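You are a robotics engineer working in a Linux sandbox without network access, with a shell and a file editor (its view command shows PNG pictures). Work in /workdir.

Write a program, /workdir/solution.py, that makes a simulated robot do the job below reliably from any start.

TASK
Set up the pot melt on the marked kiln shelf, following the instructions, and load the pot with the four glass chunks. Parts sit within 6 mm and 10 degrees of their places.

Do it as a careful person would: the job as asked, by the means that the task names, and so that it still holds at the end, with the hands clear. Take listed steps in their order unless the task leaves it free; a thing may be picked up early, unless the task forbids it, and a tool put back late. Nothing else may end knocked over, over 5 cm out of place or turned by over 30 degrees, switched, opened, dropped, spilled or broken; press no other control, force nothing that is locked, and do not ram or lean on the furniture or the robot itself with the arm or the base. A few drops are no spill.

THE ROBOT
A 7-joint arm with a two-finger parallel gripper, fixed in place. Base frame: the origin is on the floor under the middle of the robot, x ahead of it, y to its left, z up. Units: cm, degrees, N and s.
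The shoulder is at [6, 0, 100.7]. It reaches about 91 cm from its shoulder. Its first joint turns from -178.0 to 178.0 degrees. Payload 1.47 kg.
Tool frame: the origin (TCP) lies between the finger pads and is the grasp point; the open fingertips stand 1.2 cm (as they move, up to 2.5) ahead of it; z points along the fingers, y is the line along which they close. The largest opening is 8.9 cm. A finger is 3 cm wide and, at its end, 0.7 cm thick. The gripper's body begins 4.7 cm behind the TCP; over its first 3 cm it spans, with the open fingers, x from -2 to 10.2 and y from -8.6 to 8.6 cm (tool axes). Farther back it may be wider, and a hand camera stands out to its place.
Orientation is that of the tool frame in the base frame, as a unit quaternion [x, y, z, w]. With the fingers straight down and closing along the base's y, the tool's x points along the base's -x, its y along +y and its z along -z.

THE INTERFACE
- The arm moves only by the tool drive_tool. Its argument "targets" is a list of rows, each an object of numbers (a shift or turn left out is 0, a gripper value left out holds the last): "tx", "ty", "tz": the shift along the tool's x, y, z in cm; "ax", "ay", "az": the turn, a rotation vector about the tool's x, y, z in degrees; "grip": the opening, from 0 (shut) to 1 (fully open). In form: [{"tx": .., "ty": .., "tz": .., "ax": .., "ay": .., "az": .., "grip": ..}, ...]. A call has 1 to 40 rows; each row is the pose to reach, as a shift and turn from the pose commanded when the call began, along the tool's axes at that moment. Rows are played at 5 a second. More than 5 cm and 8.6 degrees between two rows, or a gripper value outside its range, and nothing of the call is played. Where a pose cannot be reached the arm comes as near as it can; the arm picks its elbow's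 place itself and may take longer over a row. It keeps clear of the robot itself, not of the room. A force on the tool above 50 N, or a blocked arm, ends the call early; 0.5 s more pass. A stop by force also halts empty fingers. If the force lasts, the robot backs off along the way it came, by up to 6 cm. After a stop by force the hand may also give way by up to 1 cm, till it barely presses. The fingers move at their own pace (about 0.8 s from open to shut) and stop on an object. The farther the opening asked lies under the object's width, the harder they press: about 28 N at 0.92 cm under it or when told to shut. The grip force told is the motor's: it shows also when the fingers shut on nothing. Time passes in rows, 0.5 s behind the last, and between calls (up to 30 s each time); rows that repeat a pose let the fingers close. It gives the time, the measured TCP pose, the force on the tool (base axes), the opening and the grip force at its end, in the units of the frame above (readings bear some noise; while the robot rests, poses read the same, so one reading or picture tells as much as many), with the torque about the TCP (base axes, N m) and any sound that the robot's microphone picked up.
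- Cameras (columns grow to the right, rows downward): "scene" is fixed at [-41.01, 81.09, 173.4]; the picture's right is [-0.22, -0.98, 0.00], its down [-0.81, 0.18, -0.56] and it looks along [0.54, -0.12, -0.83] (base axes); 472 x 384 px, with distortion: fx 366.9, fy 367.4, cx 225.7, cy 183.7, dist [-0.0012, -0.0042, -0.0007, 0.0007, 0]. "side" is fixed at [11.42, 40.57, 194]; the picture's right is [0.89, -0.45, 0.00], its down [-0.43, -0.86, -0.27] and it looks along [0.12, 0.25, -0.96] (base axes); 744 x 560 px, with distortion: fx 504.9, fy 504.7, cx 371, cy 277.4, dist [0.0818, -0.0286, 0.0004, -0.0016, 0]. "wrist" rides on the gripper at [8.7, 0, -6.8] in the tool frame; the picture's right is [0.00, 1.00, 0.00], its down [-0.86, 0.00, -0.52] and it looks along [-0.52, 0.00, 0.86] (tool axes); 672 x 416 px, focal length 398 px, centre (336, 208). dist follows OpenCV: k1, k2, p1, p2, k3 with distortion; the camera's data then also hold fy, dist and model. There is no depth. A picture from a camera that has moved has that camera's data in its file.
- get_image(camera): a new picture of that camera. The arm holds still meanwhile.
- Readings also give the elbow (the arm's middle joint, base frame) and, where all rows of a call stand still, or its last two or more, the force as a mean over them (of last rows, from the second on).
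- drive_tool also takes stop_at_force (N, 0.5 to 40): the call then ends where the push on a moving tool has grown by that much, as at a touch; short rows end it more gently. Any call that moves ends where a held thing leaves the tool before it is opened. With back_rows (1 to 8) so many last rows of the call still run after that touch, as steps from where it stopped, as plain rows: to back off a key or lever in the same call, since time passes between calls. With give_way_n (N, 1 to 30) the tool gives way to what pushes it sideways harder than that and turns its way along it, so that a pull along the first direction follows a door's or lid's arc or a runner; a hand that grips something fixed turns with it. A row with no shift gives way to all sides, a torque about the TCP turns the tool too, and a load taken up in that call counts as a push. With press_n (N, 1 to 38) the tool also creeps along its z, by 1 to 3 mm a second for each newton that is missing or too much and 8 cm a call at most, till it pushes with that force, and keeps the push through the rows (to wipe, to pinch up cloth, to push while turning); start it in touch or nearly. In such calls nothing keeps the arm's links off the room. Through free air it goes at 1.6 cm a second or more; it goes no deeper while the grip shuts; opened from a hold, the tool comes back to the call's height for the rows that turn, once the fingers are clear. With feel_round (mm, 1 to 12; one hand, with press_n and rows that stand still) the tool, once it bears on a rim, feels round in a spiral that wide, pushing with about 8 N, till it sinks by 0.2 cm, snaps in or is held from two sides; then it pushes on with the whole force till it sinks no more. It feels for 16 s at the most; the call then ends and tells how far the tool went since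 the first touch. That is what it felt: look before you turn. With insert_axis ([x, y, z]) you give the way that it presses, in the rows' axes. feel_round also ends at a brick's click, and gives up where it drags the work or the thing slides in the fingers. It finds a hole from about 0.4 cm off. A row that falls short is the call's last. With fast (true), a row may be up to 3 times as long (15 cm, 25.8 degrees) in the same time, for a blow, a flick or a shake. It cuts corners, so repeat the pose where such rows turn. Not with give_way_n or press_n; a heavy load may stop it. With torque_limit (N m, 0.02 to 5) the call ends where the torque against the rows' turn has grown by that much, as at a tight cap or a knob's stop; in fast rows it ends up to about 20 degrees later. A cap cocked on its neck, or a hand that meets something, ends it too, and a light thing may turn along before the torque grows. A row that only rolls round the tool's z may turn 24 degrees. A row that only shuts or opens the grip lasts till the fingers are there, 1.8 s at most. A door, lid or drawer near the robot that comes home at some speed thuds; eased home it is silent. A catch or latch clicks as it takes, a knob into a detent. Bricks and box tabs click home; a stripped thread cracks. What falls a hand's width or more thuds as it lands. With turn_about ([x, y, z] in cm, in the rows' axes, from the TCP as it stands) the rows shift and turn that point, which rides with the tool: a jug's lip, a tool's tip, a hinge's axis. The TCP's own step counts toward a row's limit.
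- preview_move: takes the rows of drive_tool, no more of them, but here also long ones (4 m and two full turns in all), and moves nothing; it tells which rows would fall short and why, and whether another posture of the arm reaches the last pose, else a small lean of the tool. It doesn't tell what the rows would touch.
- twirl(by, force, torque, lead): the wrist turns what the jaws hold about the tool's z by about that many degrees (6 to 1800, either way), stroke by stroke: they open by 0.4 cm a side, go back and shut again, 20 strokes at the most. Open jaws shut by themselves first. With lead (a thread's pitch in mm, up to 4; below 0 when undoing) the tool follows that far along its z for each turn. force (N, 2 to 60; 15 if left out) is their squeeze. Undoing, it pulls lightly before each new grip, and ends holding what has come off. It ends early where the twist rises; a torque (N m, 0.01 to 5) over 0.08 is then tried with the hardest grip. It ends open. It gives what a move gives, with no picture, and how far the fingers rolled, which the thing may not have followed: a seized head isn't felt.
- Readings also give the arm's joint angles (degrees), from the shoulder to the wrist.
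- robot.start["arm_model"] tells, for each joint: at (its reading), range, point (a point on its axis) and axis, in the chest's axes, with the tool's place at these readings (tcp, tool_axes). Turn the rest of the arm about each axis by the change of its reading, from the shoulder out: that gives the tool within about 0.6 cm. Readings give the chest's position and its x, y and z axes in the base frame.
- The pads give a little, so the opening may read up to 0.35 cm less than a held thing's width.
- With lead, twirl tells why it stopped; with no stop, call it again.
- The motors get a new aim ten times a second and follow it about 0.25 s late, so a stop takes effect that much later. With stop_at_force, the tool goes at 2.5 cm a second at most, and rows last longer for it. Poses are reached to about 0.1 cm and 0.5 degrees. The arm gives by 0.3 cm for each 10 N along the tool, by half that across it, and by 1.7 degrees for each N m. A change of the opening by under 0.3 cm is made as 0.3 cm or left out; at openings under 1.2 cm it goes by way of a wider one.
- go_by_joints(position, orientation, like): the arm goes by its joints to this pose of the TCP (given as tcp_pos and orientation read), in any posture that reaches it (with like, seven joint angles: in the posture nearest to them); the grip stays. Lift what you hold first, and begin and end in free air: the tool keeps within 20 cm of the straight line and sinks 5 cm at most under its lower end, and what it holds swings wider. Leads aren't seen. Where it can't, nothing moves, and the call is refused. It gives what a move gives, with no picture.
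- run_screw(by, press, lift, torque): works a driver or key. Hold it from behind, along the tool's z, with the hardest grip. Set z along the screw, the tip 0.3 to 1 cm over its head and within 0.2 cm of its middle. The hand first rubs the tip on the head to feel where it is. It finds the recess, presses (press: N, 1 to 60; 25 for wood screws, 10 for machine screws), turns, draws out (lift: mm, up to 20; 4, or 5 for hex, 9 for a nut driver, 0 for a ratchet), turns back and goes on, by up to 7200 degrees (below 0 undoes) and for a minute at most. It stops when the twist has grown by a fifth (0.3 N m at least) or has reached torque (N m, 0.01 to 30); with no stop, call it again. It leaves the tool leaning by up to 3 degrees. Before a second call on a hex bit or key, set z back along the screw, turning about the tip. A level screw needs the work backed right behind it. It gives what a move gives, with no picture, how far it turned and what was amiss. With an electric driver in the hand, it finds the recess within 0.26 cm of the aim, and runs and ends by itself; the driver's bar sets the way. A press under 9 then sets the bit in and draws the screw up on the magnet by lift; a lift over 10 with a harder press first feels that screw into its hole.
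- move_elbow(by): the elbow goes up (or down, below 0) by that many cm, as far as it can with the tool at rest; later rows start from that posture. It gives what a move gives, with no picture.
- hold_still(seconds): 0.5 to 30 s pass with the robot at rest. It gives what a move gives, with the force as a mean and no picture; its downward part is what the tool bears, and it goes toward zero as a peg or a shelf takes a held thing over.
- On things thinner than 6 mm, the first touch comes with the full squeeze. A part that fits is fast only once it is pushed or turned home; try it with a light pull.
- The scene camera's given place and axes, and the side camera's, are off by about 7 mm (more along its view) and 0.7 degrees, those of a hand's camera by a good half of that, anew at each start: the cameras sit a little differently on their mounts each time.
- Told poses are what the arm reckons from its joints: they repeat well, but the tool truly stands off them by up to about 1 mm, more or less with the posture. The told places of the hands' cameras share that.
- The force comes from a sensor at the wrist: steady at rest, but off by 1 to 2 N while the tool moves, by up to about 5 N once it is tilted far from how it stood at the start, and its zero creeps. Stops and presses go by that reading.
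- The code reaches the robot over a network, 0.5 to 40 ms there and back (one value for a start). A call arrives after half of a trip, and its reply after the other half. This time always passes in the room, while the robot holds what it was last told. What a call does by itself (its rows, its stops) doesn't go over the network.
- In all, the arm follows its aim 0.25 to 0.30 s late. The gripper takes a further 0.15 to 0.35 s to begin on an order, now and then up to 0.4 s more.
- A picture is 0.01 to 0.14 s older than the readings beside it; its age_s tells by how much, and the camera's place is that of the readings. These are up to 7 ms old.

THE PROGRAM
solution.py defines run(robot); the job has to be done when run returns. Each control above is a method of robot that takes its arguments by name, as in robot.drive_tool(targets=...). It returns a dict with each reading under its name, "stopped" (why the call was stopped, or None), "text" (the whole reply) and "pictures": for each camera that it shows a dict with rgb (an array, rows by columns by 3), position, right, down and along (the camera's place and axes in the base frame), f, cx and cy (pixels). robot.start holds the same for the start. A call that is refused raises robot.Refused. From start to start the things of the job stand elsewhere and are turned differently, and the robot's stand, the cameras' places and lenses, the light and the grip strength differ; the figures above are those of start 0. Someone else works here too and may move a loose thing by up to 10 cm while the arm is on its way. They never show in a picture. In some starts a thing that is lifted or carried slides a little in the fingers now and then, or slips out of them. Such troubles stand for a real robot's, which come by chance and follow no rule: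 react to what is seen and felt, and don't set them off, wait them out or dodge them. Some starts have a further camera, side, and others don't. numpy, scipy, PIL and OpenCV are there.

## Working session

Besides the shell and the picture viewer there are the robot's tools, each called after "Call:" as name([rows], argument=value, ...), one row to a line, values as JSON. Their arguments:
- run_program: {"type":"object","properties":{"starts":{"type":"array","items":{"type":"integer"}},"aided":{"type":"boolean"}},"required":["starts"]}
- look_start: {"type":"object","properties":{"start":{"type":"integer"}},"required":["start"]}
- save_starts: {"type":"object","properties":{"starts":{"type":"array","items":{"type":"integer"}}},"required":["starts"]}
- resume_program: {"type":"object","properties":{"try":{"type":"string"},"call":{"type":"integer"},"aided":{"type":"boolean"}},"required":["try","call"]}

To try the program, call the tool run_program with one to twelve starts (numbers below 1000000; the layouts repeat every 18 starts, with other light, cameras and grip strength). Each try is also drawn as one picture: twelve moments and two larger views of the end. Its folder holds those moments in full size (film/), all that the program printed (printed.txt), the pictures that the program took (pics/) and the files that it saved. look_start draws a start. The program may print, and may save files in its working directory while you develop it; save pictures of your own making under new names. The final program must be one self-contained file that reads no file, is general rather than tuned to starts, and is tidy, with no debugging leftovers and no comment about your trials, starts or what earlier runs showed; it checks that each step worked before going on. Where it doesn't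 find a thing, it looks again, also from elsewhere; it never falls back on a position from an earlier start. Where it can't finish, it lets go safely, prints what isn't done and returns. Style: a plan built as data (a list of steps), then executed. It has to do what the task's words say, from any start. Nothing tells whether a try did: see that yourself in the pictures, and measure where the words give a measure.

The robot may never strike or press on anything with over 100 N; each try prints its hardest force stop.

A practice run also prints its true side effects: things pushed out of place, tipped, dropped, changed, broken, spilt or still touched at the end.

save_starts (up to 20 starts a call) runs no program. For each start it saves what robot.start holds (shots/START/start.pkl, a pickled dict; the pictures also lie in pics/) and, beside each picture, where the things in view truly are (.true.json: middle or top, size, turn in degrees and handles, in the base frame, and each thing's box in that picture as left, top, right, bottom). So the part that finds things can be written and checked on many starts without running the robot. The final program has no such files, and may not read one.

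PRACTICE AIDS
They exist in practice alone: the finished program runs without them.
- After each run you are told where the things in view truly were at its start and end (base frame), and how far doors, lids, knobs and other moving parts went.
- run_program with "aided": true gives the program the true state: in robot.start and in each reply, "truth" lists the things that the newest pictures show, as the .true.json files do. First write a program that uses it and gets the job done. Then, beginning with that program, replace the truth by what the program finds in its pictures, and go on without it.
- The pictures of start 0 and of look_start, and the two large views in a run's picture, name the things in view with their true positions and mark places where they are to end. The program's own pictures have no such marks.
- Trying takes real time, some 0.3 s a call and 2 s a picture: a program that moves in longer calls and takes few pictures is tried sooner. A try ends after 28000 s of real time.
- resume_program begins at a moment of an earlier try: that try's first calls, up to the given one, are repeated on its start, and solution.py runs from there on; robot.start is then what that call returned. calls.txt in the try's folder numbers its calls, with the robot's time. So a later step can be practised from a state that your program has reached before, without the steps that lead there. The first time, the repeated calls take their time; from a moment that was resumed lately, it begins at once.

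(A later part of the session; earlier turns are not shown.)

View /tmp/b.png

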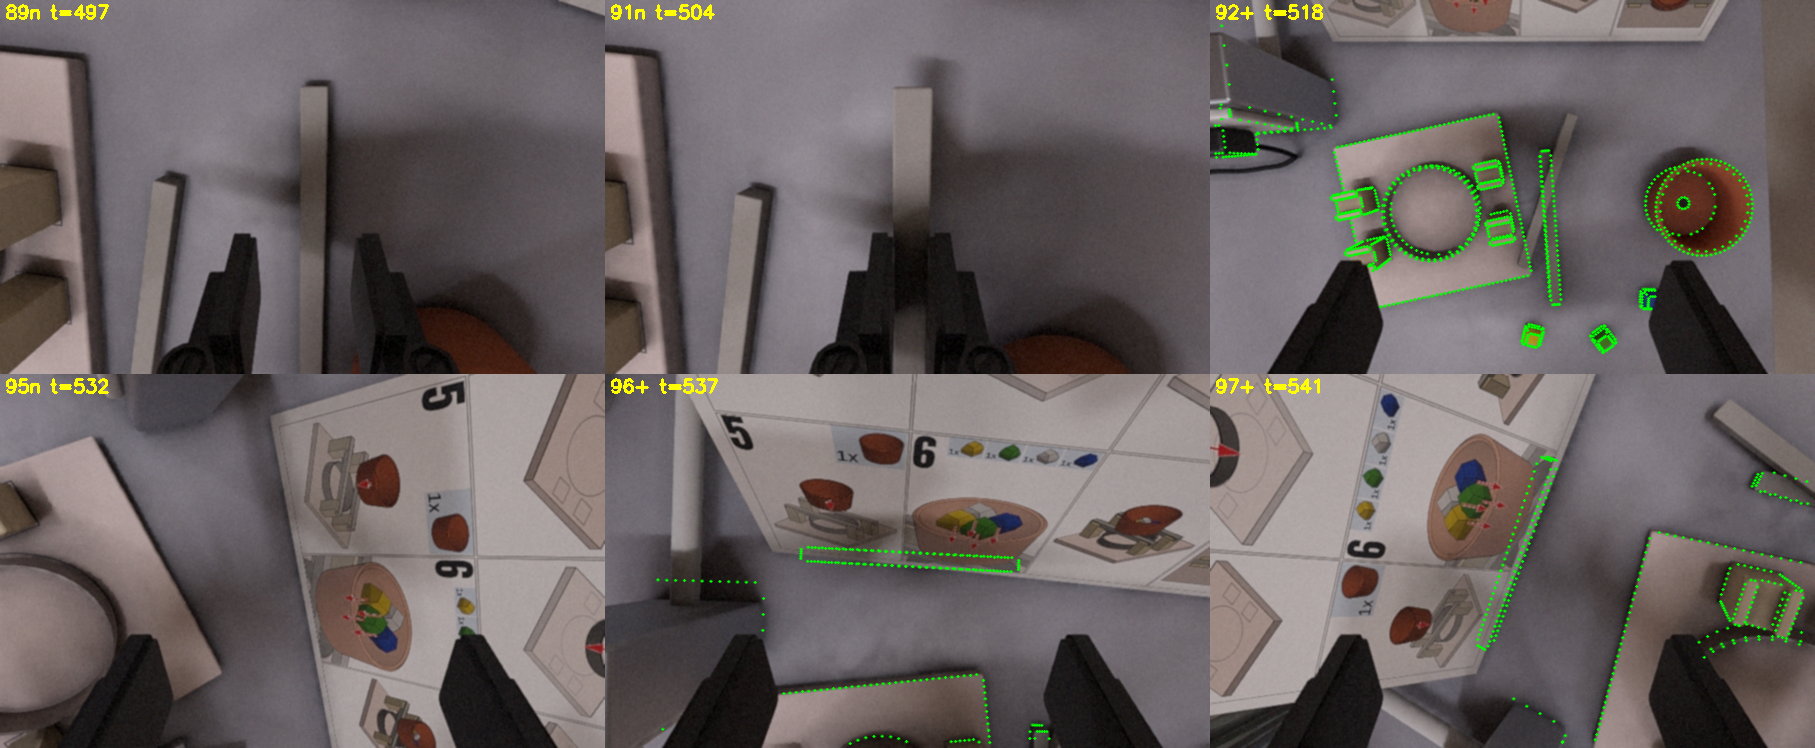

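View /tmp/a.png

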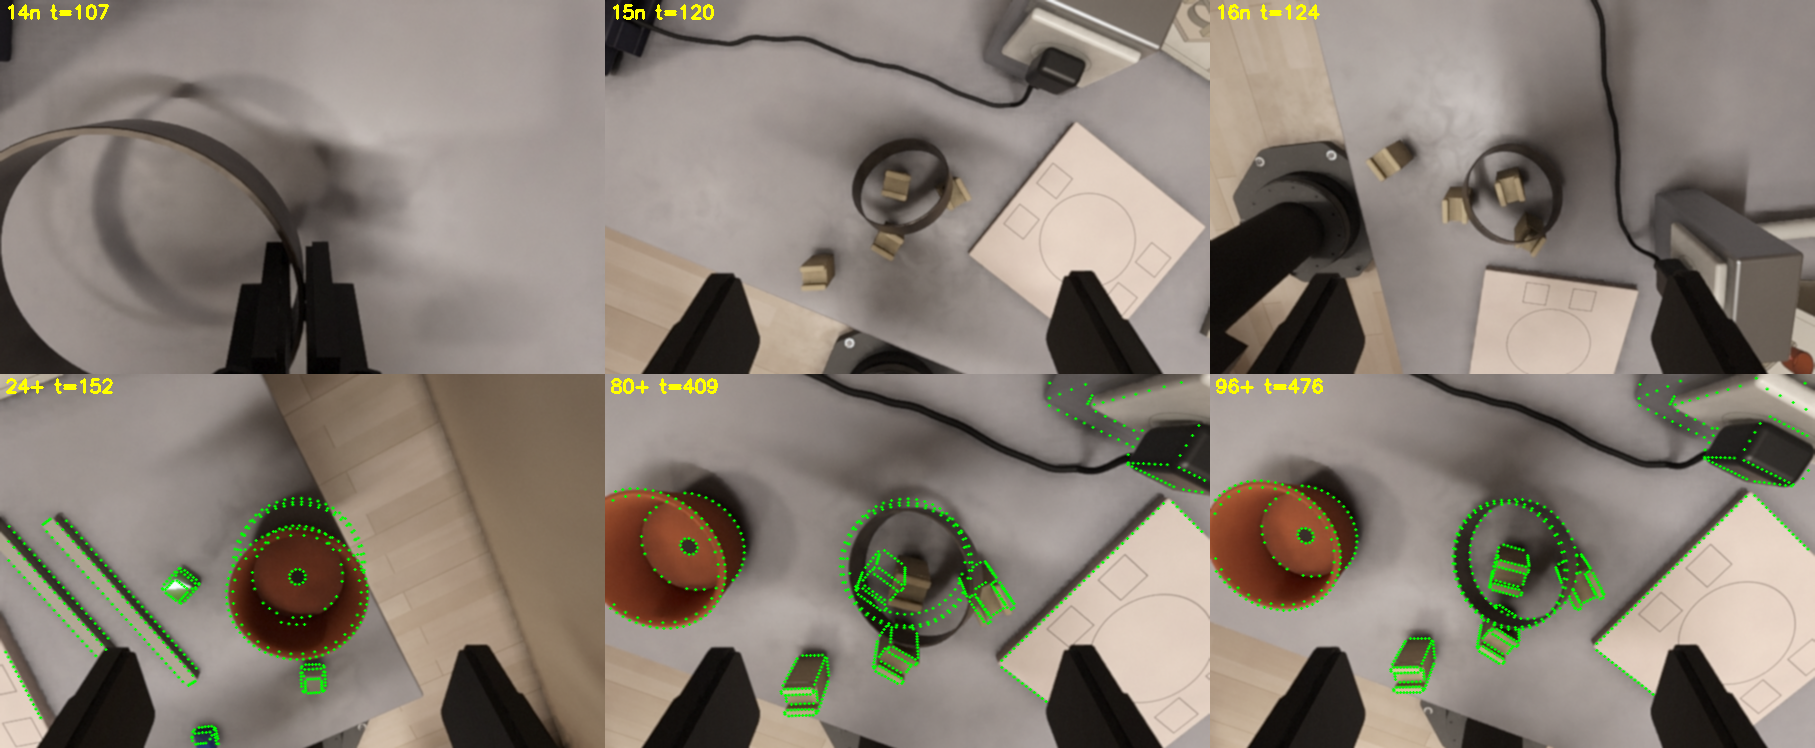

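```bash
cd /workdir; wc -l src/*.py; cat dev/build.sh; cat src/a_shapes.py
```

```text
  333 src/a_shapes.py
  399 src/b_vision.py
  168 src/c_arm.py
  255 src/d_scene.py
  174 src/e_grasp.py
  167 src/f_handle.py
  258 src/g_job.py
 1754 total
#!/bin/sh
# build.sh [final | inject "dict of rates" EARLY]
cd /workdir; cat src/*.py > solution.py; [ "$1" = final ] || cat dev/hooks.py >> solution.py
[ "$1" = inject ] && sed "s/RATES/$2/; s/EARLY/$3/" dev/inject.py >> solution.py
python3 -c "import ast;ast.parse(open('solution.py').read())"; wc -l solution.py
"""Sets up a pot melt on the marked kiln shelf and loads the pot with four glass chunks.

Everything is found with the hand camera, by fitting the known shapes of the parts to the edges
in its pictures. Lengths are in cm, angles in degrees, and poses are 4 x 4 matrices.
"""
from collections import Counter
from dataclasses import dataclass, replace
from functools import lru_cache
from itertools import product

import cv2
import numpy as np
from numpy.linalg import inv, norm
from scipy.spatial import ConvexHull, KDTree
from scipy.spatial.transform import Rotation


# ---------------------------------------------------------------------------------------------
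# Geometry
# ---------------------------------------------------------------------------------------------

UP = np.array([0.0, 0.0, 1.0])


def pose(at=(0, 0, 0), turn=(0, 0, 0)):
    """The pose with this origin and rotation vector."""
    result = np.eye(4)
    result[:3, :3] = cv2.Rodrigues(np.radians(np.array(turn, float)))[0]
    result[:3, 3] = at
    return result


def spin(angle):
    return pose(turn=(0, 0, angle))


def shifted(frame, by):
    return pose(by) @ frame


def apply(frame, points):
    return np.asarray(points, float) @ frame[:3, :3].T + frame[:3, 3]


def turn_of(frame):
    return Rotation.from_matrix(frame[:3, :3]).as_rotvec(degrees=True)


def bearing(vector):
    return np.degrees(np.arctan2(vector[..., 1], vector[..., 0]))


def heading(angle):
    return np.array([np.cos(np.radians(angle)), np.sin(np.radians(angle)), 0.0])


def angle_between(a, b):
    return np.degrees(np.arccos(np.clip(np.dot(a, b) / (norm(a) * norm(b)), -1, 1)))


def tilt_of(frame):
    return angle_between(frame[:3, 2], UP)


def gap(a, b):
    """The distance and the angle between two poses."""
    return norm(a[:3, 3] - b[:3, 3]), norm(turn_of(inv(a) @ b))


def wrap(angle, period=360.0):
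    return (angle + period / 2) % period - period / 2


def box(x, y, z):
    return np.array(list(product(x, y, z)), float)


def segment(a, b, count):
    """Samples of a straight edge, each a point and a direction."""
    a, b = np.array(a, float), np.array(b, float)
    points = np.linspace(a, b, count + 2)[1:-1]
    return np.c_[points, np.tile((b - a) / norm(b - a), (count, 1))]


def rectangle(x, y, z, counts):
    corners = [(x[0], y[0], z), (x[1], y[0], z), (x[1], y[1], z), (x[0], y[1], z)]
    return np.vstack([segment(corners[i - 1], corners[i], counts[(i + 1) % 2]) for i in range(4)])


def circle(radius, z, count):
    a = np.arange(count) * 2 * np.pi / count
    return np.c_[radius * np.cos(a), radius * np.sin(a), np.full(count, z),
                 -np.sin(a), np.cos(a), np.zeros(count)]


def staves(section, count=24):
    """A round wall with this section of (radius, z) points, as convex pieces."""
    step = 360 / count
    return [np.array([r * heading(step * (i + side)) + z * UP
                      for r, z in section for side in (-0.6, 0.6)]) for i in range(count)]


class Shape:
    """A body made of convex solids, with samples of its edges and of its inside."""

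    def __init__(self, solids, edges=np.zeros((0, 6)), inside=np.zeros((0, 3)), drawn=False, middle=None):
        self.solids, self.corners = solids, np.vstack(solids)
        self.edges, self.inside, self.drawn = edges, inside, drawn
        self.cloud = np.vstack([self.corners, edges[:, :3], inside])
        self.size = np.ptp(self.corners, axis=0)
        self.middle = self.corners.min(0) + self.size / 2 if middle is None else np.array(middle)
        self.radius = norm(self.corners - self.middle, axis=1).max()
        faces = [np.unique(ConvexHull(s).equations.round(4), axis=0) for s in solids]
        most = max(map(len, faces))
        self.planes = np.array([np.pad(f, ((0, most - len(f)), (0, 0)), "edge") for f in faces])

    def resting(self, turn, on=(0, 0, 0)):
        """The pose, turned so, with the middle over that point and the lowest corner at its height."""
        lowest = apply(turn, self.corners)[:, 2].min()
        return shifted(turn, on - apply(turn, self.middle) * (1, 1, 0) - lowest * UP)

    def _heights(self, points):
        return np.tensordot(points, self.planes[..., :3], (-1, -1)) + self.planes[..., 3]

    def distance(self, points):
        """How far the points lie outside, at least; negative for those within."""
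        return self._heights(points).max(-1).min(-1)

    def hides(self, eye, points):
        """Which points the body hides from the eye; those on its surface that face the eye are seen."""
        a, b = self._heights(eye) + 0.04, self._heights(points) + 0.04
        crossing = a / np.where(np.abs(a - b) < 1e-9, 1e-9, a - b)
        enters = np.where(a - b > -1e-9, crossing, 0).max(-1)
        leaves = np.where(a - b > -1e-9, 1, crossing).min(-1)
        return (np.maximum(enters, 0) < np.minimum(leaves, 1)).any(-1)


# ---------------------------------------------------------------------------------------------
# The parts. Each frame has its origin in the middle of the foot; notch and bar run along x.
# ---------------------------------------------------------------------------------------------

SHELF_TOP, NOTCH_FLOOR, BAR_SIDE = 1.4, 4.2, 1.2
POT_FOOT, POT_FLOOR = 0.6, 1.2  # the pot's narrow foot goes down between the bars
POST_X, POST_Y = 7.2, 2.9
SIDES = (-1, 1)

SLAB = [box((-9.5, 9.5), (-9.5, 9.5), (0, SHELF_TOP))]
SHELF = Shape(SLAB, rectangle((-9.47, 9.47), (-9.47, 9.47), SHELF_TOP - 0.05, (36, 36)),
              box(np.linspace(-9, 9, 13), np.linspace(-9, 9, 13), (SHELF_TOP,)))
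CIRCLE = Shape(SLAB, circle(5.36, SHELF_TOP, 36), drawn=True)
MARKS = Shape(SLAB, np.vstack([circle(5.36, SHELF_TOP, 48)] + [
    rectangle(i * POST_X + np.array([-1.413, 1.413]), j * POST_Y + np.array([-1.413, 1.413]),
              SHELF_TOP, (5, 5)) for i, j in product(SIDES, SIDES)]), drawn=True)

RING = Shape(staves([(5.0, 0), (5.2, 0), (5.0, 2.2), (5.2, 2.2)]),
             np.vstack([circle(r, z, 48) for r in (4.99, 5.19) for z in (0, 2.19)]),
             np.vstack([circle(5.1, z, 24)[:, :3] for z in (0.7, 1.4)]))

POST = Shape([box((-1.28, 1.28), (-1.28, 1.28), (0, 4.17))]
             + [box((-1.28, 1.28), (0.71 * s, 1.28 * s), (3, 4.88)) for s in SIDES],
             np.vstack([rectangle((-1.28, 1.28), (0.71 * s, 1.28 * s), 4.88, (8, 2)) for s in SIDES]
                       + [rectangle((-1.28, 1.28), (-0.71, 0.71), 4.17, (6, 4)),
                          rectangle((-1.28, 1.28), (-1.28, 1.28), 0, (6, 6))]
                       + [segment((1.28 * i, 1.28 * j, 0), (1.28 * i, 1.28 * j, 4.88), 9)
                          for i, j in product(SIDES, SIDES)]),
             box((-0.9, 0, 0.9), (-0.9, 0.9), (0.5, 1.8, 3.1, 4.4)))

NOTCH = Shape(POST.solids, np.vstack(  # a faint seam runs round the post at the notch's floor
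    [rectangle((-1.28, 1.28), (-1.28, 1.28), 4.17, (20, 20)), rectangle((-1.28, 1.28), (-0.71, 0.71), 4.88, (6, 0))]
    + [segment((1.28 * i, 0.71 * j, 4.17), (1.28 * i, 0.71 * j, 4.88), 4) for i, j in product(SIDES, SIDES)]))

BAR = Shape([box((-9, 9), (-0.59, 0.59), (0.01, 1.19))],
            np.vstack([rectangle((-8.98, 8.98), (-0.585, 0.585), z, (30, 5)) for z in (0.02, 1.17)]),
            box(np.linspace(-8.6, 8.6, 24), (0,), (0.6,)))

BAR_ENDS, PAST_BAR_ENDS = (Shape(BAR.solids, np.vstack(edges)) for edges in (
    [rectangle((7.9 * s, 8.98 * s), (-0.585, 0.585), z, (3, 6))[6:] for s in SIDES for z in (0.02, 1.17)],
    [segment((9.3 * s, y, z), (10.5 * s, y, z), 5) for s in SIDES for y in (-0.585, 0.585) for z in (0.02, 1.17)]))

POT = Shape(staves([(3.62, POT_FOOT), (4.2, POT_FOOT), (4.55, 5.6), (5.0, 5.6)])
            + [np.vstack([circle(r, z, 8)[:, :3] for z in (bottom, POT_FLOOR)])
               for r, bottom in ((4.0, POT_FOOT), (2.1, 0))],
            np.vstack([circle(5.0, 5.6, 64), circle(4.55, 5.6, 32), circle(4.19, 0.68, 48),
                       circle(3.73, POT_FLOOR, 32), circle(0.67, POT_FLOOR, 12)]),
            np.vstack([circle(3.51 + 0.186 * z, z, 24)[:, :3] for z in (2.2, 3.2, 4.4)]))

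SQUARE = np.array([(1.0, 1, 0), (-1, 1, 0), (-1, -1, 0), (1, -1, 0)])


def chunk_corners(shoulders, top):
    """A glass chunk has a square foot, a wider shoulder with corners at these heights, and a skewed top."""
    return np.array([0.95 * SQUARE, 1.1 * SQUARE + np.outer(shoulders, UP), top])


def chunk_shape(tiers):
    edges = [segment(tier[i - 1], tier[i], 5) for tier in tiers for i in range(4)]
    edges += [segment(low[i], high[i], 2) for low, high in zip(tiers, tiers[1:]) for i in range(4)]
    return Shape([np.vstack(tiers)], np.vstack(edges), box((-0.7, 0, 0.7), (-0.7, 0, 0.7), (0.5, 1.2)))


def chunk_outlines(shoulders, top):
    """Such a chunk on each face that it can rest on, in each quarter turn."""
    foot, shoulder, top = tiers = chunk_corners(shoulders, top)
    faces = [(foot, 0), (top[::-1], 0)] + [((top[i - 1], top[i], shoulder[i], shoulder[i - 1]), i) for i in range(4)]
    outlines = []
    for (face, side), angle in product(faces, range(0, 360, 90)):
        z = np.cross(face[2] - face[0], face[3] - face[1])
        y = np.cross(z, heading(90 * side + 90))
        axes = np.array([np.cross(y, z), y, z])
        turned = apply(spin(angle), tiers @ (axes.T / norm(axes, axis=1)))
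        low, high = turned.min((0, 1)), turned.max((0, 1))
        outlines.append(chunk_shape(turned - (low + high) / 2 + (high - low) / 2 * UP))
    return tuple(outlines)


# All chunks are handled as this one block; their own outlines serve to recognise them.
CHUNK = chunk_shape(chunk_corners([0.95] * 4, 0.73 * SQUARE + 1.9 * UP))
YELLOW, GREEN, BLUE, WHITE = (chunk_outlines(*corners) for corners in (
    ((1.1, 0.86, 0.85, 1.3), [(0.58, 0.89, 1.88), (-0.65, 0.95, 1.86), (-0.58, -0.72, 1.95), (0.82, -0.9, 1.89)]),
    ((0.83, 0.89, 1.0, 1.04), [(0.63, 0.73, 1.95), (-0.67, 0.92, 2.07), (-0.82, -0.53, 1.96), (0.87, -0.53, 1.89)]),
    ((0.85, 0.94, 0.85, 1.2), [(0.67, 0.77, 1.94), (-0.55, 0.7, 1.82), (-0.68, -0.75, 1.7), (0.68, -0.77, 2.03)]),
    ((0.63, 1.0, 1.1, 0.77), [(0.65, 0.7, 1.76), (-0.85, 0.87, 1.75), (-0.56, -0.67, 1.92), (0.73, -0.95, 1.87)])))

CHUNK_BULK = Shape([box((-1.1, 1.1), (-1.1, 1.1), (0, 2.0))],
                   np.vstack([rectangle((-1.1, 1.1), (-1.1, 1.1), z, (3, 3)) for z in (0, 1, 2)]))

SOCKET_BOXES = [((-1.75, 1.75), (-1.95, 0.25), (9.1, 12.9)), ((-4.2, 4.2), (0.3, 1.1), (6.8, 15.2)),
                ((-4.95, 4.95), (1.2, 8.0), (0, 15.9))]
SOCKET = Shape([box(*b) for b in SOCKET_BOXES],
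               np.vstack([rectangle(x, y, level, (12, 4)) for x, y, z in SOCKET_BOXES for level in z]
                         + [segment((side, y[0], z[0]), (side, y[0], z[1]), 8)
                            for x, y, z in SOCKET_BOXES for side in x]),
               box((-1.1, 0, 1.1), (-1.4, -0.6), (10, 11, 12)), middle=(0, -1, 11))


@dataclass(frozen=True)
class Kind:
    """A sort of part. Its colour is told by logarithms of ratios, against those of the bench."""
    name: str
    shape: Shape
    count: int
    period: float     # it looks alike again after this turn; 0 where it is round
    width: float      # between the jaws
    redness: tuple                # range of log(red / green)
    yellowness: tuple = (-9, 9)   # range of log(green / blue)
    sallowness: tuple = (-9, 9)   # range of yellowness less redness, which shadows don't change
    darkness: float = 0.0         # if given, its brightness is at most this share of its surroundings'
    showing: float = 0.7          # the share of it that shows this colour for sure
    glare: int = 0                # if given, highlights up to so many pixels wide count as its colour
    outlines: tuple = ()          # the shapes that it may show, where its own shape is only a rough one


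KINDS = {kind.name: kind for kind in (
    Kind("pot", POT, 1, 0, 0.8, (0.42, 1.4), sallowness=(-0.9, 0.0)),
    Kind("ring", RING, 1, 0, 0.5, (-0.15, 0.3), sallowness=(-0.2, 0.1), darkness=0.75),
    Kind("post", POST, 4, 180, 2.6, (-0.02, 0.32), sallowness=(0.09, 0.35)),
    Kind("bar", BAR, 2, 180, 1.2, (-0.05, 0.2), sallowness=(0.035, 0.135)),
    Kind("yellow chunk", CHUNK, 1, 90, 2.2, (0.0, 0.45), (0.6, 9), (0.45, 9), showing=0.4, glare=21, outlines=YELLOW),
    Kind("green chunk", CHUNK, 1, 90, 2.2, (-9, -0.08), (0.33, 9), showing=0.4, glare=21, outlines=GREEN),
    Kind("blue chunk", CHUNK, 1, 90, 2.2, (-9, 0.2), (-9, -0.2), showing=0.4, glare=21, outlines=BLUE),
    Kind("white chunk", CHUNK, 1, 90, 2.2, (-0.08, 0.2), sallowness=(0.02, 0.125), showing=0.6, outlines=WHITE),
)}
TINGED = {KINDS["white chunk"]: replace(KINDS["white chunk"], redness=(-0.06, 0.33), sallowness=(-0.12, 0.13))}
KILN_SOCKET = Kind("socket", SOCKET, 1, 360, 0, (-0.3, 0.3), sallowness=(-0.3, 0.3), darkness=0.45)


@dataclass(eq=False)
class Part:
    kind: Kind
    pose: np.ndarray
    score: float = 0.0
    sightings: int = 0
    step: object = None  # the step of the plan in which it was put in its place

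    @property
    def middle(self):
        return apply(self.pose, self.kind.shape.middle)

    @property
    def body(self):
        return self.kind.shape, self.pose

    @property
    def heights(self):
        return apply(self.pose, self.kind.shape.corners)[:, 2]


# ---------------------------------------------------------------------------------------------
# The hand, in the tool frame
# ---------------------------------------------------------------------------------------------

FULL_OPENING = 8.9
CAMERA = pose((8.65, 0, -6.735), (0, -31.15, 0)) @ spin(90)


def fingertip(opening):
    """How far the fingertips stand ahead of the TCP."""
    return np.sqrt(5.8 ** 2 - (opening / 2 - 0.8) ** 2) - 3.27


@lru_cache(maxsize=64)
def _hand(opening):
    tip, inner = fingertip(opening), opening / 2
    seen_tip = np.sqrt(5.517 ** 2 - (inner - 0.908) ** 2) - 3.241
    solids = [box((-2.7, 2.7), (-5.2, 5.2), (-14, -4.7)), box((-4, 4), (-4.5, 4.5), (-30, -11)),
              box((-6, -2), (-1.9, 1.9), (-13, -8)), box((2, 9), (-0.7, 0.7), (-13, -8)),
              apply(CAMERA, box((-1.4, 1.4), (-1.4, 1.4), (-2.8, -0.3)))]
    edges, skin = [], []
    for s in SIDES:
        pad, back, step = s * inner, s * (inner + 0.69), s * (inner + 1.4)
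        solids += [box((-1.6, 1.6), (pad, back), (tip - 3.8, tip)),
                   box((-1.0, 1.0), (pad, step + 0.15 * s), (tip - 3.8, tip - 1.05)),
                   np.vstack([box((-1.6, 1.6), (pad, step), (tip - 3.4,)),
                              box((-1.6, 1.6), (pad, s * (inner + 2.6)), (tip - 5.3,)),
                              box((-0.8, 0.8), (pad, s * (5.4 + 0.77 * inner)), (-7, -3.3 - 0.4 * inner))])]
        edges += [segment((1.594, s * (inner + 0.25), seen_tip), (1.594, back, seen_tip), 5),
                  segment((1.594, back, seen_tip), (1.594, back, seen_tip - 1), 6),
                  segment((0.778, step, seen_tip - 0.9), (0.778, step, seen_tip - 2.3), 8),
                  segment((1.3, pad + 0.015 * s, seen_tip + 0.13), (-1.3, pad + 0.015 * s, seen_tip + 0.13), 8),
                  segment((-1.466, pad + 0.015 * s, seen_tip - 0.3), (-1.466, pad + 0.015 * s, seen_tip - 2), 6)]
        skin += [segment((x * wide, s * (inner + low), tip - start), (x * wide, s * (inner + high), tip - end), 5)
                 for x in SIDES for wide, low, start, high, end in
                 ((1.6, 0.69, 0, 0.69, 3.4), (1.0, 1.55, 1.05, 1.55, 3.8), (1.6, 1.4, 3.4, 2.6, 5.3))]
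    return Shape(solids, np.vstack(edges)), Shape(solids[5:], np.vstack(skin))


def hand(opening):
    """The whole hand; its edges are the outline of the fingers as the hand camera sees it."""
    return _hand(round(float(opening), 2))[0]


def fingers(opening):
    return _hand(round(float(opening), 2))[1]
```

```bash
cd /workdir; cat src/b_vision.py
```

```text
# ---------------------------------------------------------------------------------------------
# Pictures
# ---------------------------------------------------------------------------------------------

def sample(image, pixels):
    flat = np.asarray(pixels, np.float32).reshape(len(pixels), -1, 2)
    values = cv2.remap(image, flat, None, cv2.INTER_LINEAR, borderMode=cv2.BORDER_CONSTANT)
    return values.reshape(np.shape(pixels)[:-1] + image.shape[2:])


def blur(image, sigma):
    return cv2.GaussianBlur(image, (0, 0), sigma)


def closed(image, width):
    return cv2.morphologyEx(image, cv2.MORPH_CLOSE, np.ones((width, width), np.uint8))


def within(values, bounds, soft):
    return np.clip(np.minimum(values - bounds[0], bounds[1] - values) / soft + 0.5, 0, 1)


class Optics:
    """What is learnt about the hand camera: how it sits, and what colour it gives the bench."""

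    def __init__(self):
        self.mount = np.eye(4)
        self.bench_colour = np.zeros(2, np.float32)


class View:
    """One picture of the hand camera."""

    def __init__(self, picture, opening, optics):
        self.optics, self.opening = optics, opening
        self.focal, self.centre = picture["f"], np.array([picture["cx"], picture["cy"]]) - 0.5
        axes = np.c_[picture["right"], picture["down"], picture["along"]]
        self.told = pose(picture["position"], Rotation.from_matrix(axes).as_rotvec(degrees=True))
        self.tool = self.told @ inv(CAMERA)
        rgb = np.asarray(picture["rgb"], np.float32)[..., :3]
        self.size = np.array(rgb.shape[1::-1])
        red, green, blue = cv2.split(blur(rgb, 0.7))
        self.signal = np.dstack([(red + green + blue) / 3, 1.5 * (red - green), 1.5 * (green - blue)])
        self.colour = -np.diff(np.log(blur(rgb, 1.4) + 10), axis=2)
        self._fields, self._tints = {}, {}

    @property
    def camera(self):
        return self.told @ self.optics.mount

    def pixels(self, seen):
        """Where points that are given in the camera's frame lie in the picture."""
        return seen[..., :2] / np.maximum(seen[..., 2:], 0.5) * self.focal + self.centre

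    def project(self, points):
        return self.pixels(apply(inv(self.camera), points))

    def on_level(self, pixels, z):
        """The points at height z that these pixels show."""
        camera = self.camera
        rays = np.c_[(pixels - self.centre) / self.focal, np.ones(len(pixels))] @ camera[:3, :3].T
        return camera[:3, 3] + rays * ((z - camera[2, 3]) / np.minimum(rays[:, 2:], -1e-3))

    def scale(self, point):
        """Pixels to a cm at that point."""
        return self.focal / norm(point - self.camera[:3, 3])

    def framed(self, pixels):
        return ((pixels > 4) & (pixels < self.size - 5)).all(-1)

    def shows(self, points, bodies=()):
        """Which points lie in the picture, hidden neither by the fingers nor by those bodies."""
        shown, eye = self.framed(self.project(points)), self.camera[:3, 3]
        rays = (points - eye) / norm(points - eye, axis=1, keepdims=True)
        for shape, frame in [(fingers(self.opening), self.tool), *bodies]:
            middle = apply(frame, shape.middle) - eye
            near = shown & (middle @ middle - (rays @ middle) ** 2 < shape.radius ** 2)
            if near.any():
                local = inv(frame)
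                shown[near] = ~shape.hides(apply(local, eye), apply(local, points[near]))
        return shown

    def edges_of(self, shape, frame, bodies=()):
        """The shape's edge samples that are in sight, but for those seen nearly end on."""
        points = apply(frame, shape.edges[:, :3])
        rays = points - self.camera[:3, 3]
        end_on = np.abs((rays * (shape.edges[:, 3:] @ frame[:3, :3].T)).sum(1)) > 0.96 * norm(rays, axis=1)
        return shape.edges[self.shows(points, [(shape, frame), *bodies]) & ~end_on]

    def outline(self, seen_as, edges):
        """Pixels and unit normals of the edges of a shape with that pose in the camera's frame."""
        points = apply(seen_as, edges[:, :3])
        pixels = self.pixels(points)
        along = self.pixels(points + 0.05 * edges[:, 3:] @ seen_as[:3, :3].T) - pixels
        return pixels, along[:, ::-1] * (-1, 1) / (norm(along, axis=1, keepdims=True) + 1e-9)

    def field(self, sigma):
        """The direction of the picture's edges as cosine and sine of the doubled angle."""
        if sigma not in self._fields:
            light = blur(self.signal[..., 0], 2)[..., None] + 20
            dx, dy = (cv2.Sobel(self.signal, cv2.CV_32F, *d, scale=1 / 8) / light for d in ((1, 0), (0, 1)))
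            xx, yy, xy = (blur(p.sum(2), sigma) for p in (dx * dx, dy * dy, dx * dy))
            self._fields[sigma] = np.dstack([xx - yy, 2 * xy]) / (xx + yy + 0.0005 / sigma)[..., None]
        return self._fields[sigma]

    def tint(self, kind):
        """How well each pixel's colour fits that kind of part, from 0 to 1."""
        if kind not in self._tints:
            red, yellow = cv2.split(self.colour - self.optics.bench_colour)
            fit = (within(red, kind.redness, 0.05) * within(yellow, kind.yellowness, 0.05)
                   * within(yellow - red, kind.sallowness, 0.025))
            if kind.glare:
                fit = closed(fit * (blur(fit, 1.5) > 0.4), kind.glare)
            if kind.darkness:
                light = blur(self.signal[..., 0], 1) + 10
                fit *= within(light / closed(light, 81), (-1, kind.darkness), 0.2)
            self._tints[kind] = fit.astype(np.float32)
        return self._tints[kind]

    def agreement(self, shape, frame, bodies=(), shifts=np.zeros((1, 3)), sigma=1.0):
        """How well the picture's edges follow the shape at each shift, and how many were asked."""
        edges = self.edges_of(shape, frame, bodies)
        if len(edges) < 8:
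            return np.zeros(len(shifts)), 0
        nx, ny = self.outline(inv(self.camera) @ frame, edges)[1].T
        found = sample(self.field(sigma), self.project(apply(frame, edges[:, :3]) + shifts[:, None]))
        return (found[..., 0] * (nx * nx - ny * ny) + found[..., 1] * 2 * nx * ny).mean(1), len(edges)

    def evidence(self, shape, frame, bodies=(), shifts=np.zeros((1, 3))):
        """The agreement, summed over the edge samples that are in sight."""
        return np.multiply(*self.agreement(shape, frame, bodies, shifts))

    def coloured(self, kind, frame, bodies=(), shifts=np.zeros((1, 3))):
        """The share of the part that shows its colour at each shift, and the share that is in view."""
        points = apply(frame, kind.shape.inside)
        shown = self.shows(points, bodies)
        if not shown.any():
            return np.zeros(len(shifts)), 0.0
        return sample(self.tint(kind), self.project(points[shown] + shifts[:, None])).mean(1), shown.mean()

    def match(self, seen_as, edges, reach, drawn):
        """The nearest clear edge (or drawn line) across each edge sample: pixel, normal, weight."""
        pixels, normals = self.outline(seen_as, edges)
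        steps = np.arange(-reach - 2.5, reach + 2.6, 0.5)
        across = pixels[:, None] + steps[:, None] * normals[:, None]
        along = normals[:, None, ::-1] * (-1, 1)
        profile = sum(sample(self.signal, across + k * along) for k in (-1.5, 0, 1.5)) / 3
        light = profile[..., 0]
        if drawn:
            strength = (light[:, 8:] + light[:, :-8]) / 2 - light[:, 4:-4]
            strength -= 0.15 * np.abs(light[:, 8:] - light[:, :-8])
        else:
            strength = norm(profile[:, 5:-3] - profile[:, 3:-5], axis=2)
        strength /= light.mean(1, keepdims=True) + 20
        before, here, after, steps = strength[:, :-2], strength[:, 1:-1], strength[:, 2:], steps[5:-5]
        peaks = np.where((here > before) & (here >= after), np.maximum(here, 0), 0)
        best = np.arange(len(edges)), np.argmax(np.sqrt(peaks) * np.exp(-(steps / reach) ** 2), axis=1)
        bend = np.minimum(before[best] - 2 * here[best] + after[best], -1e-9)
        offset = steps[best[1]] + 0.25 * np.clip((before[best] - after[best]) / bend, -1, 1)
        weight = np.clip((peaks[best] - 0.015) / 0.05, 0, 1)
        weight *= self.framed(across[:, 4]) & self.framed(across[:, -5])
        return pixels + offset[:, None] * normals, normals, weight


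# ---------------------------------------------------------------------------------------------
# Fitting and finding
# ---------------------------------------------------------------------------------------------

def adjust(sights, poses, spread, reaches):
    """Finds the numbers x, about 0 by that spread, for which the edges lie best on the pictures.

    A sight is (view, edges, drawn), and poses(x) gives each one's pose in its camera's frame.
    """
    x, firmness = np.zeros(len(spread)), np.diag(1 / np.square(spread))
    for reach in reaches:
        matches = [view.match(seen_as, edges, reach, drawn) if len(edges) else None
                   for (view, edges, drawn), seen_as in zip(sights, poses(x))]
        if not any(matches):
            break

        def misses(values):
            return np.concatenate([((view.pixels(apply(seen_as, edges[:, :3])) - m[0]) * m[1]).sum(1)
                                   for (view, edges, _), seen_as, m in zip(sights, poses(values), matches) if m])

        trust, miss = np.concatenate([m[2] for m in matches if m]), misses(x)
        slopes = np.array([(misses(x + 1e-3 * unit) - miss) / 1e-3 for unit in np.eye(len(x))]).T
        change = np.zeros(len(x))
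        for _ in range(6):
            weighted = slopes.T * trust / (1 + ((miss + slopes @ change) / (0.3 * reach)) ** 2)
            change = -np.linalg.solve(weighted @ slopes + firmness, weighted @ miss + firmness @ x)
        x = x + change
    return x


STANDING = (1.0, 1.0, 0.002, 0.01, 0.01, 10.0)
UPRIGHT = (1.0, 1.0, 1.0, 0.01, 0.01, 10.0)
LOOSE = (1.0, 1.0, 1.0, 10.0, 10.0, 10.0)


def fit(views, shape, frame, spread=STANDING, bodies=(), axes=np.eye(4), slack=0.35):
    """The pose near this one at which the shape fits the views best.

    The spread tells how free it is to shift along and to turn about the given axes, and the
    slack how far off its edges may lie to begin with.
    """
    pivot = axes.copy()
    pivot[:3, 3] = apply(frame, shape.middle)
    local, cameras = inv(pivot) @ frame, [inv(view.camera) @ pivot for view in views]
    sights = [(view, view.edges_of(shape, frame, bodies), shape.drawn) for view in views]
    reach = max(3.0, slack * max(view.scale(pivot[:3, 3]) for view in views))
    last = 4.0 if shape is CHUNK else 2.0
    x = adjust(sights, lambda x: [camera @ pose(x[:3], x[3:]) @ local for camera in cameras],
               spread, np.round(np.geomspace(max(reach, last), last, 4) * 2) / 2)
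    return pivot @ pose(x[:3], x[3:]) @ local


def likeliest(views, kind, frame, bodies):
    """The shape, of those that such a part may show, that the views bear out best."""
    views = [view for view in views if view.framed(view.project(frame[:3, 3]))]
    if not views or not kind.outlines:
        return kind.shape
    return max(kind.outlines, key=lambda shape: sum(
        view.agreement(shape, frame, bodies, sigma=view.scale(frame[:3, 3]) // 14 + 1)[0][0] for view in views))


def locate(views, kind, frame, bodies=(), spread=STANDING):
    """Fits a part, by default one that keeps its height and tilt. A bar is also slid along till its ends fit."""
    frame = fit(views, kind.shape, frame, spread, bodies)
    if kind.outlines:
        frame = fit(views, likeliest(views, kind, frame, bodies), frame, spread, bodies, slack=0.2)
    if kind.shape is BAR:
        steps = np.arange(-3, 3.01, 0.1)
        shifts, scores = steps[:, None] * frame[:3, 0], -0.3 * np.abs(steps)
        for view, (shape, sign) in product(views, ((BAR_ENDS, 1), (PAST_BAR_ENDS, -1))):
            scores += sign * np.maximum(view.evidence(shape, frame, bodies, shifts), 0)
        frame = fit(views, BAR, shifted(frame, shifts[np.argmax(scores)]), spread, bodies, slack=0.15)
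    return frame


def judge(view, kind, frame, bodies=(), least=0.4):
    """How well the view bears out such a part there, from 0 to 1; None if it shows too little."""
    colour, shown = view.coloured(kind, frame, bodies)
    if shown < least:
        return None
    coarse = kind.shape is CHUNK and view.scale(frame[:3, 3]) > 14
    edges, asked = view.agreement(likeliest([view], kind, frame, bodies), frame, bodies, sigma=2.0 if coarse else 1.0)
    return float(max(edges[0], 0) * min(1.0, colour[0] / kind.showing)) if asked else None


def rate(views, kind, frame, bodies=()):
    """The mean judgement of the views that show the place, and their number."""
    scores = [s for s in (judge(view, kind, frame, bodies) for view in views) if s is not None]
    return (float(np.mean(scores)) if scores else 0.0), len(scores)


def sort_out_post(views, frame, bodies):
    """Of the four ways in which a post can fill about this space, the one that the views bear out."""
    kind, about = KINDS["post"], pose(POST.middle)
    frames = [locate(views, kind, frame @ about @ spin(angle) @ pose(turn=(flip, 0, 0)) @ inv(about), bodies, LOOSE)
              for angle, flip in product((0, 90), (0, 180))]
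    return max(frames, key=lambda f: rate(views, kind, f, bodies)[0]
               + np.mean([view.evidence(NOTCH, f, bodies) for view in views]) / 100)


def in_fingers(view, kind, last, bodies):
    """The pose of a held part, and how well it is seen. It may have sunk and swung between the pads."""
    shape = likeliest([view], kind, last, bodies)
    pads = pose(apply(view.tool, (0, 0, 1.7)), (0, 0, bearing(view.tool[:3, 1]) - 90))
    sinks = np.arange(-0.2, 2.3, 0.1)[:, None] * -UP
    guesses = []
    for swing in range(-24, 25, 4):
        frame = pads @ pose(turn=(0, swing, 0)) @ inv(pads) @ last
        scores = view.agreement(shape, frame, bodies, sinks, 2.5)[0] - 0.006 * abs(swing)
        guesses.append((scores.max(), shifted(frame, sinks[np.argmax(scores)])))
    starts = [last] + [frame for _, frame in sorted(guesses, key=lambda g: -g[0])[:2]]
    spread = (0.03, 0.01, 0.1, 0.1, 0.3, 0.1) if kind.period else (0.3, 0.1, 0.3, 2, 2, 0.01)
    frames = [fit([view], shape, frame, spread, bodies, pads, 0.2) for frame in starts]
    scores = [judge(view, kind, frame, bodies, 0.15) or 0.0 for frame in frames]
    merits = [score - 0.012 * gap(last, f)[1] - 0.06 * gap(last, f)[0] for score, f in zip(scores, frames)]
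    best = int(np.argmax(merits))
    return (last if shape is BAR else frames[best]), scores[best]


STANDS = {shape: [(0, 0, 0)] for shape in (RING, POST, BAR, POT, CHUNK, SOCKET)}
LIES = {**STANDS, POST: [(0, 0, 0), (90, 0, 0), (0, 90, 0), (180, 0, 0)]}
LEANS_ON = {RING: [(10, 0, 0), (22, 0, 0)], POT: [(12, 0, 0), (26, 0, 0)], CHUNK: [(30, 0, 0)],
            BAR: [(0, 6, 0), (0, 13, 0), (0, 22, 0)],
            POST: [a * axis for a in (18, 55, 72, 108, 125) for axis in np.eye(3)[:2]]
            + [turn_of(pose(turn=(90, 0, 0)) @ spin(a)) for a in (30, 60, 120, 150)]}


def turns_of(kind, rest=(0, 0, 0)):
    """The turns to try for a part that is tipped by this rotation vector."""
    step = 3 if kind.shape is BAR else 10 if kind.period else 20
    period = 360 if norm(rest) % 180 else kind.period or step
    return [spin(a) @ pose(turn=rest) for a in np.arange(0, period, step)]


def sweep(view, kind, middles, turns, bodies=(), keep=6):
    """Tries a part in these turns with its middle at these points, and gives the best poses."""
    shape, tried = kind.shape, []
    if not len(middles):
        return []
    cells = np.unique(np.floor(middles[:, :2] / 6), axis=0, return_inverse=True)[1].ravel()
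    for cell in np.unique(cells):
        points = middles[cells == cell]
        centre = points.mean(0)
        near = [b for b in bodies if norm(apply(b[1], b[0].middle) - centre) < b[0].radius + shape.radius + 8]
        sigma = 2.0 if view.scale(centre) < 16 else 3.5
        for turn in turns:
            frame = shifted(turn, centre - apply(turn, shape.middle))
            colour, shown = view.coloured(kind, frame, near, points - centre)
            likely = np.flatnonzero(colour > 0.6 * kind.showing)
            if shown >= 0.3 and len(likely):
                edges = view.agreement(shape, frame, near, points[likely] - centre, sigma)[0]
                scores = edges * np.minimum(colour[likely] + 0.9 - kind.showing, 1)
                best = np.argmax(scores)
                tried.append((scores[best], shifted(frame, points[likely[best]] - centre)))
    chosen = []
    for score, frame in sorted(tried, key=lambda t: -t[0]):
        if score < 0.15 or len(chosen) == keep:
            break
        if all(norm(apply(frame, shape.middle) - apply(f, shape.middle)) > 0.9
               or norm(turn_of(inv(f) @ frame)) > 25 for f in chosen):
            chosen.append(frame)
    return chosen


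def likely_middles(view, kind, z, centre=None, radius=np.inf):
    """Points at height z where the middle of such a part may be, judging by colour."""
    if centre is None:
        centre = view.on_level(view.centre[None], z)[0]
    span, step = min(radius, 45), 0.4 if view.scale(centre) < 16 else 0.25
    offsets = np.arange(-span, span + 0.01, step)
    points = box(centre[0] + offsets, centre[1] + offsets, (z,))
    points = points[norm(points[:, :2] - centre[:2], axis=1) <= radius]
    pixels = view.project(points)
    points, pixels = points[view.framed(pixels)], pixels[view.framed(pixels)]
    if kind.shape is RING or not len(points):
        return points
    tint = blur(view.tint(kind), {POT: 12, SOCKET: 8}.get(kind.shape, 1.5))
    if kind.shape is BAR:
        tint *= norm(view.field(4.0 if view.scale(centre) < 16 else 8.0), axis=2) > 0.6
    return points[sample(tint, pixels) > (0.8 if kind.shape is SOCKET else 0.5)]


def clashes(a, b, depth=0.35):
    """Whether two bodies would have to pass through each other."""
    if norm(apply(a[1], a[0].middle) - apply(b[1], b[0].middle)) > a[0].radius + b[0].radius:
        return False
    if a[0] is b[0] and norm(apply(a[1], a[0].middle) - apply(b[1], b[0].middle)) < 1.0:
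        return True
    return any(p[0].distance(apply(inv(p[1]) @ q[1], q[0].cloud)).min() < -depth for p, q in ((a, b), (b, a)))


def find_shelf(view, heights):
    """The shelf's pose by its drawn circle, squares and outline, or None."""
    pixels = box(np.arange(20, view.size[0] - 20, 3), np.arange(20, view.size[1] - 20, 3), (0,))[:, :2]
    centres = [view.on_level(view.centre[None] * (1, 0.7), z)[0] for z in heights]
    points = np.array([view.on_level(pixels, z + SHELF_TOP) - SHELF_TOP * UP for z in heights])
    roundness = np.array([view.agreement(CIRCLE, pose(c), shifts=p - c, sigma=2.0)[0]
                          for c, p in zip(centres, points)])
    found = []
    for _ in range(8):
        level, best = np.unravel_index(np.argmax(roundness), roundness.shape)
        roundness[:, norm(pixels - pixels[best], axis=1) < 20] = 0
        frame = fit([view], CIRCLE, pose(points[level, best]), (1, 1, 3, 0.01, 0.01, 0.01))
        frame = max((frame @ spin(a) for a in range(0, 180, 3)),
                    key=lambda f: sum(view.agreement(s, f, sigma=2.0)[0][0] for s in (MARKS, SHELF)))
        frame = fit([view], MARKS, frame, (1, 1, 3, 0.01, 0.01, 10))
        (marks, asked), (outline, _) = view.agreement(MARKS, frame), view.agreement(SHELF, frame, sigma=2.0)
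        if asked > 0.7 * len(MARKS.edges):
            found.append((min(marks[0], outline[0]), frame))
    score, frame = max(found, key=lambda f: f[0], default=(0, None))
    return frame if score > 0.5 else None


def calibrate(views, shelf, optics):
    """Finds the camera's true mount from the shelf's marks and the fingers; gives the shelf's pose."""
    sights = [(view, view.edges_of(MARKS, shelf), True) for view in views]
    sights += [(view, hand(view.opening).edges, False) for view in views]
    for reaches in ((22, 16, 10, 6), (6, 4, 3, 2)):
        def state(x):
            return shelf @ pose(x[:3], (0, 0, x[3])), optics.mount @ pose(x[4:7], x[7:])

        def poses(x):
            frame, mount = state(x)
            return [inv(view.told @ mount) @ frame for view in views] + [inv(CAMERA @ mount)] * len(views)

        shelf, optics.mount = state(adjust(sights, poses, [2, 2, 2, 3] + [0.5] * 3 + [0.5] * 3, reaches))
    return shelf


def learn_bench_colour(views, shelf, optics):
    around = apply(shelf, np.vstack([rectangle((-h, h), (-h, h), 0, (40, 40))[:, :3] for h in (11.5, 13)]))
    optics.bench_colour = np.median(np.vstack([
        sample(view.colour, view.project(around))[view.shows(around)] for view in views]), axis=0)
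```

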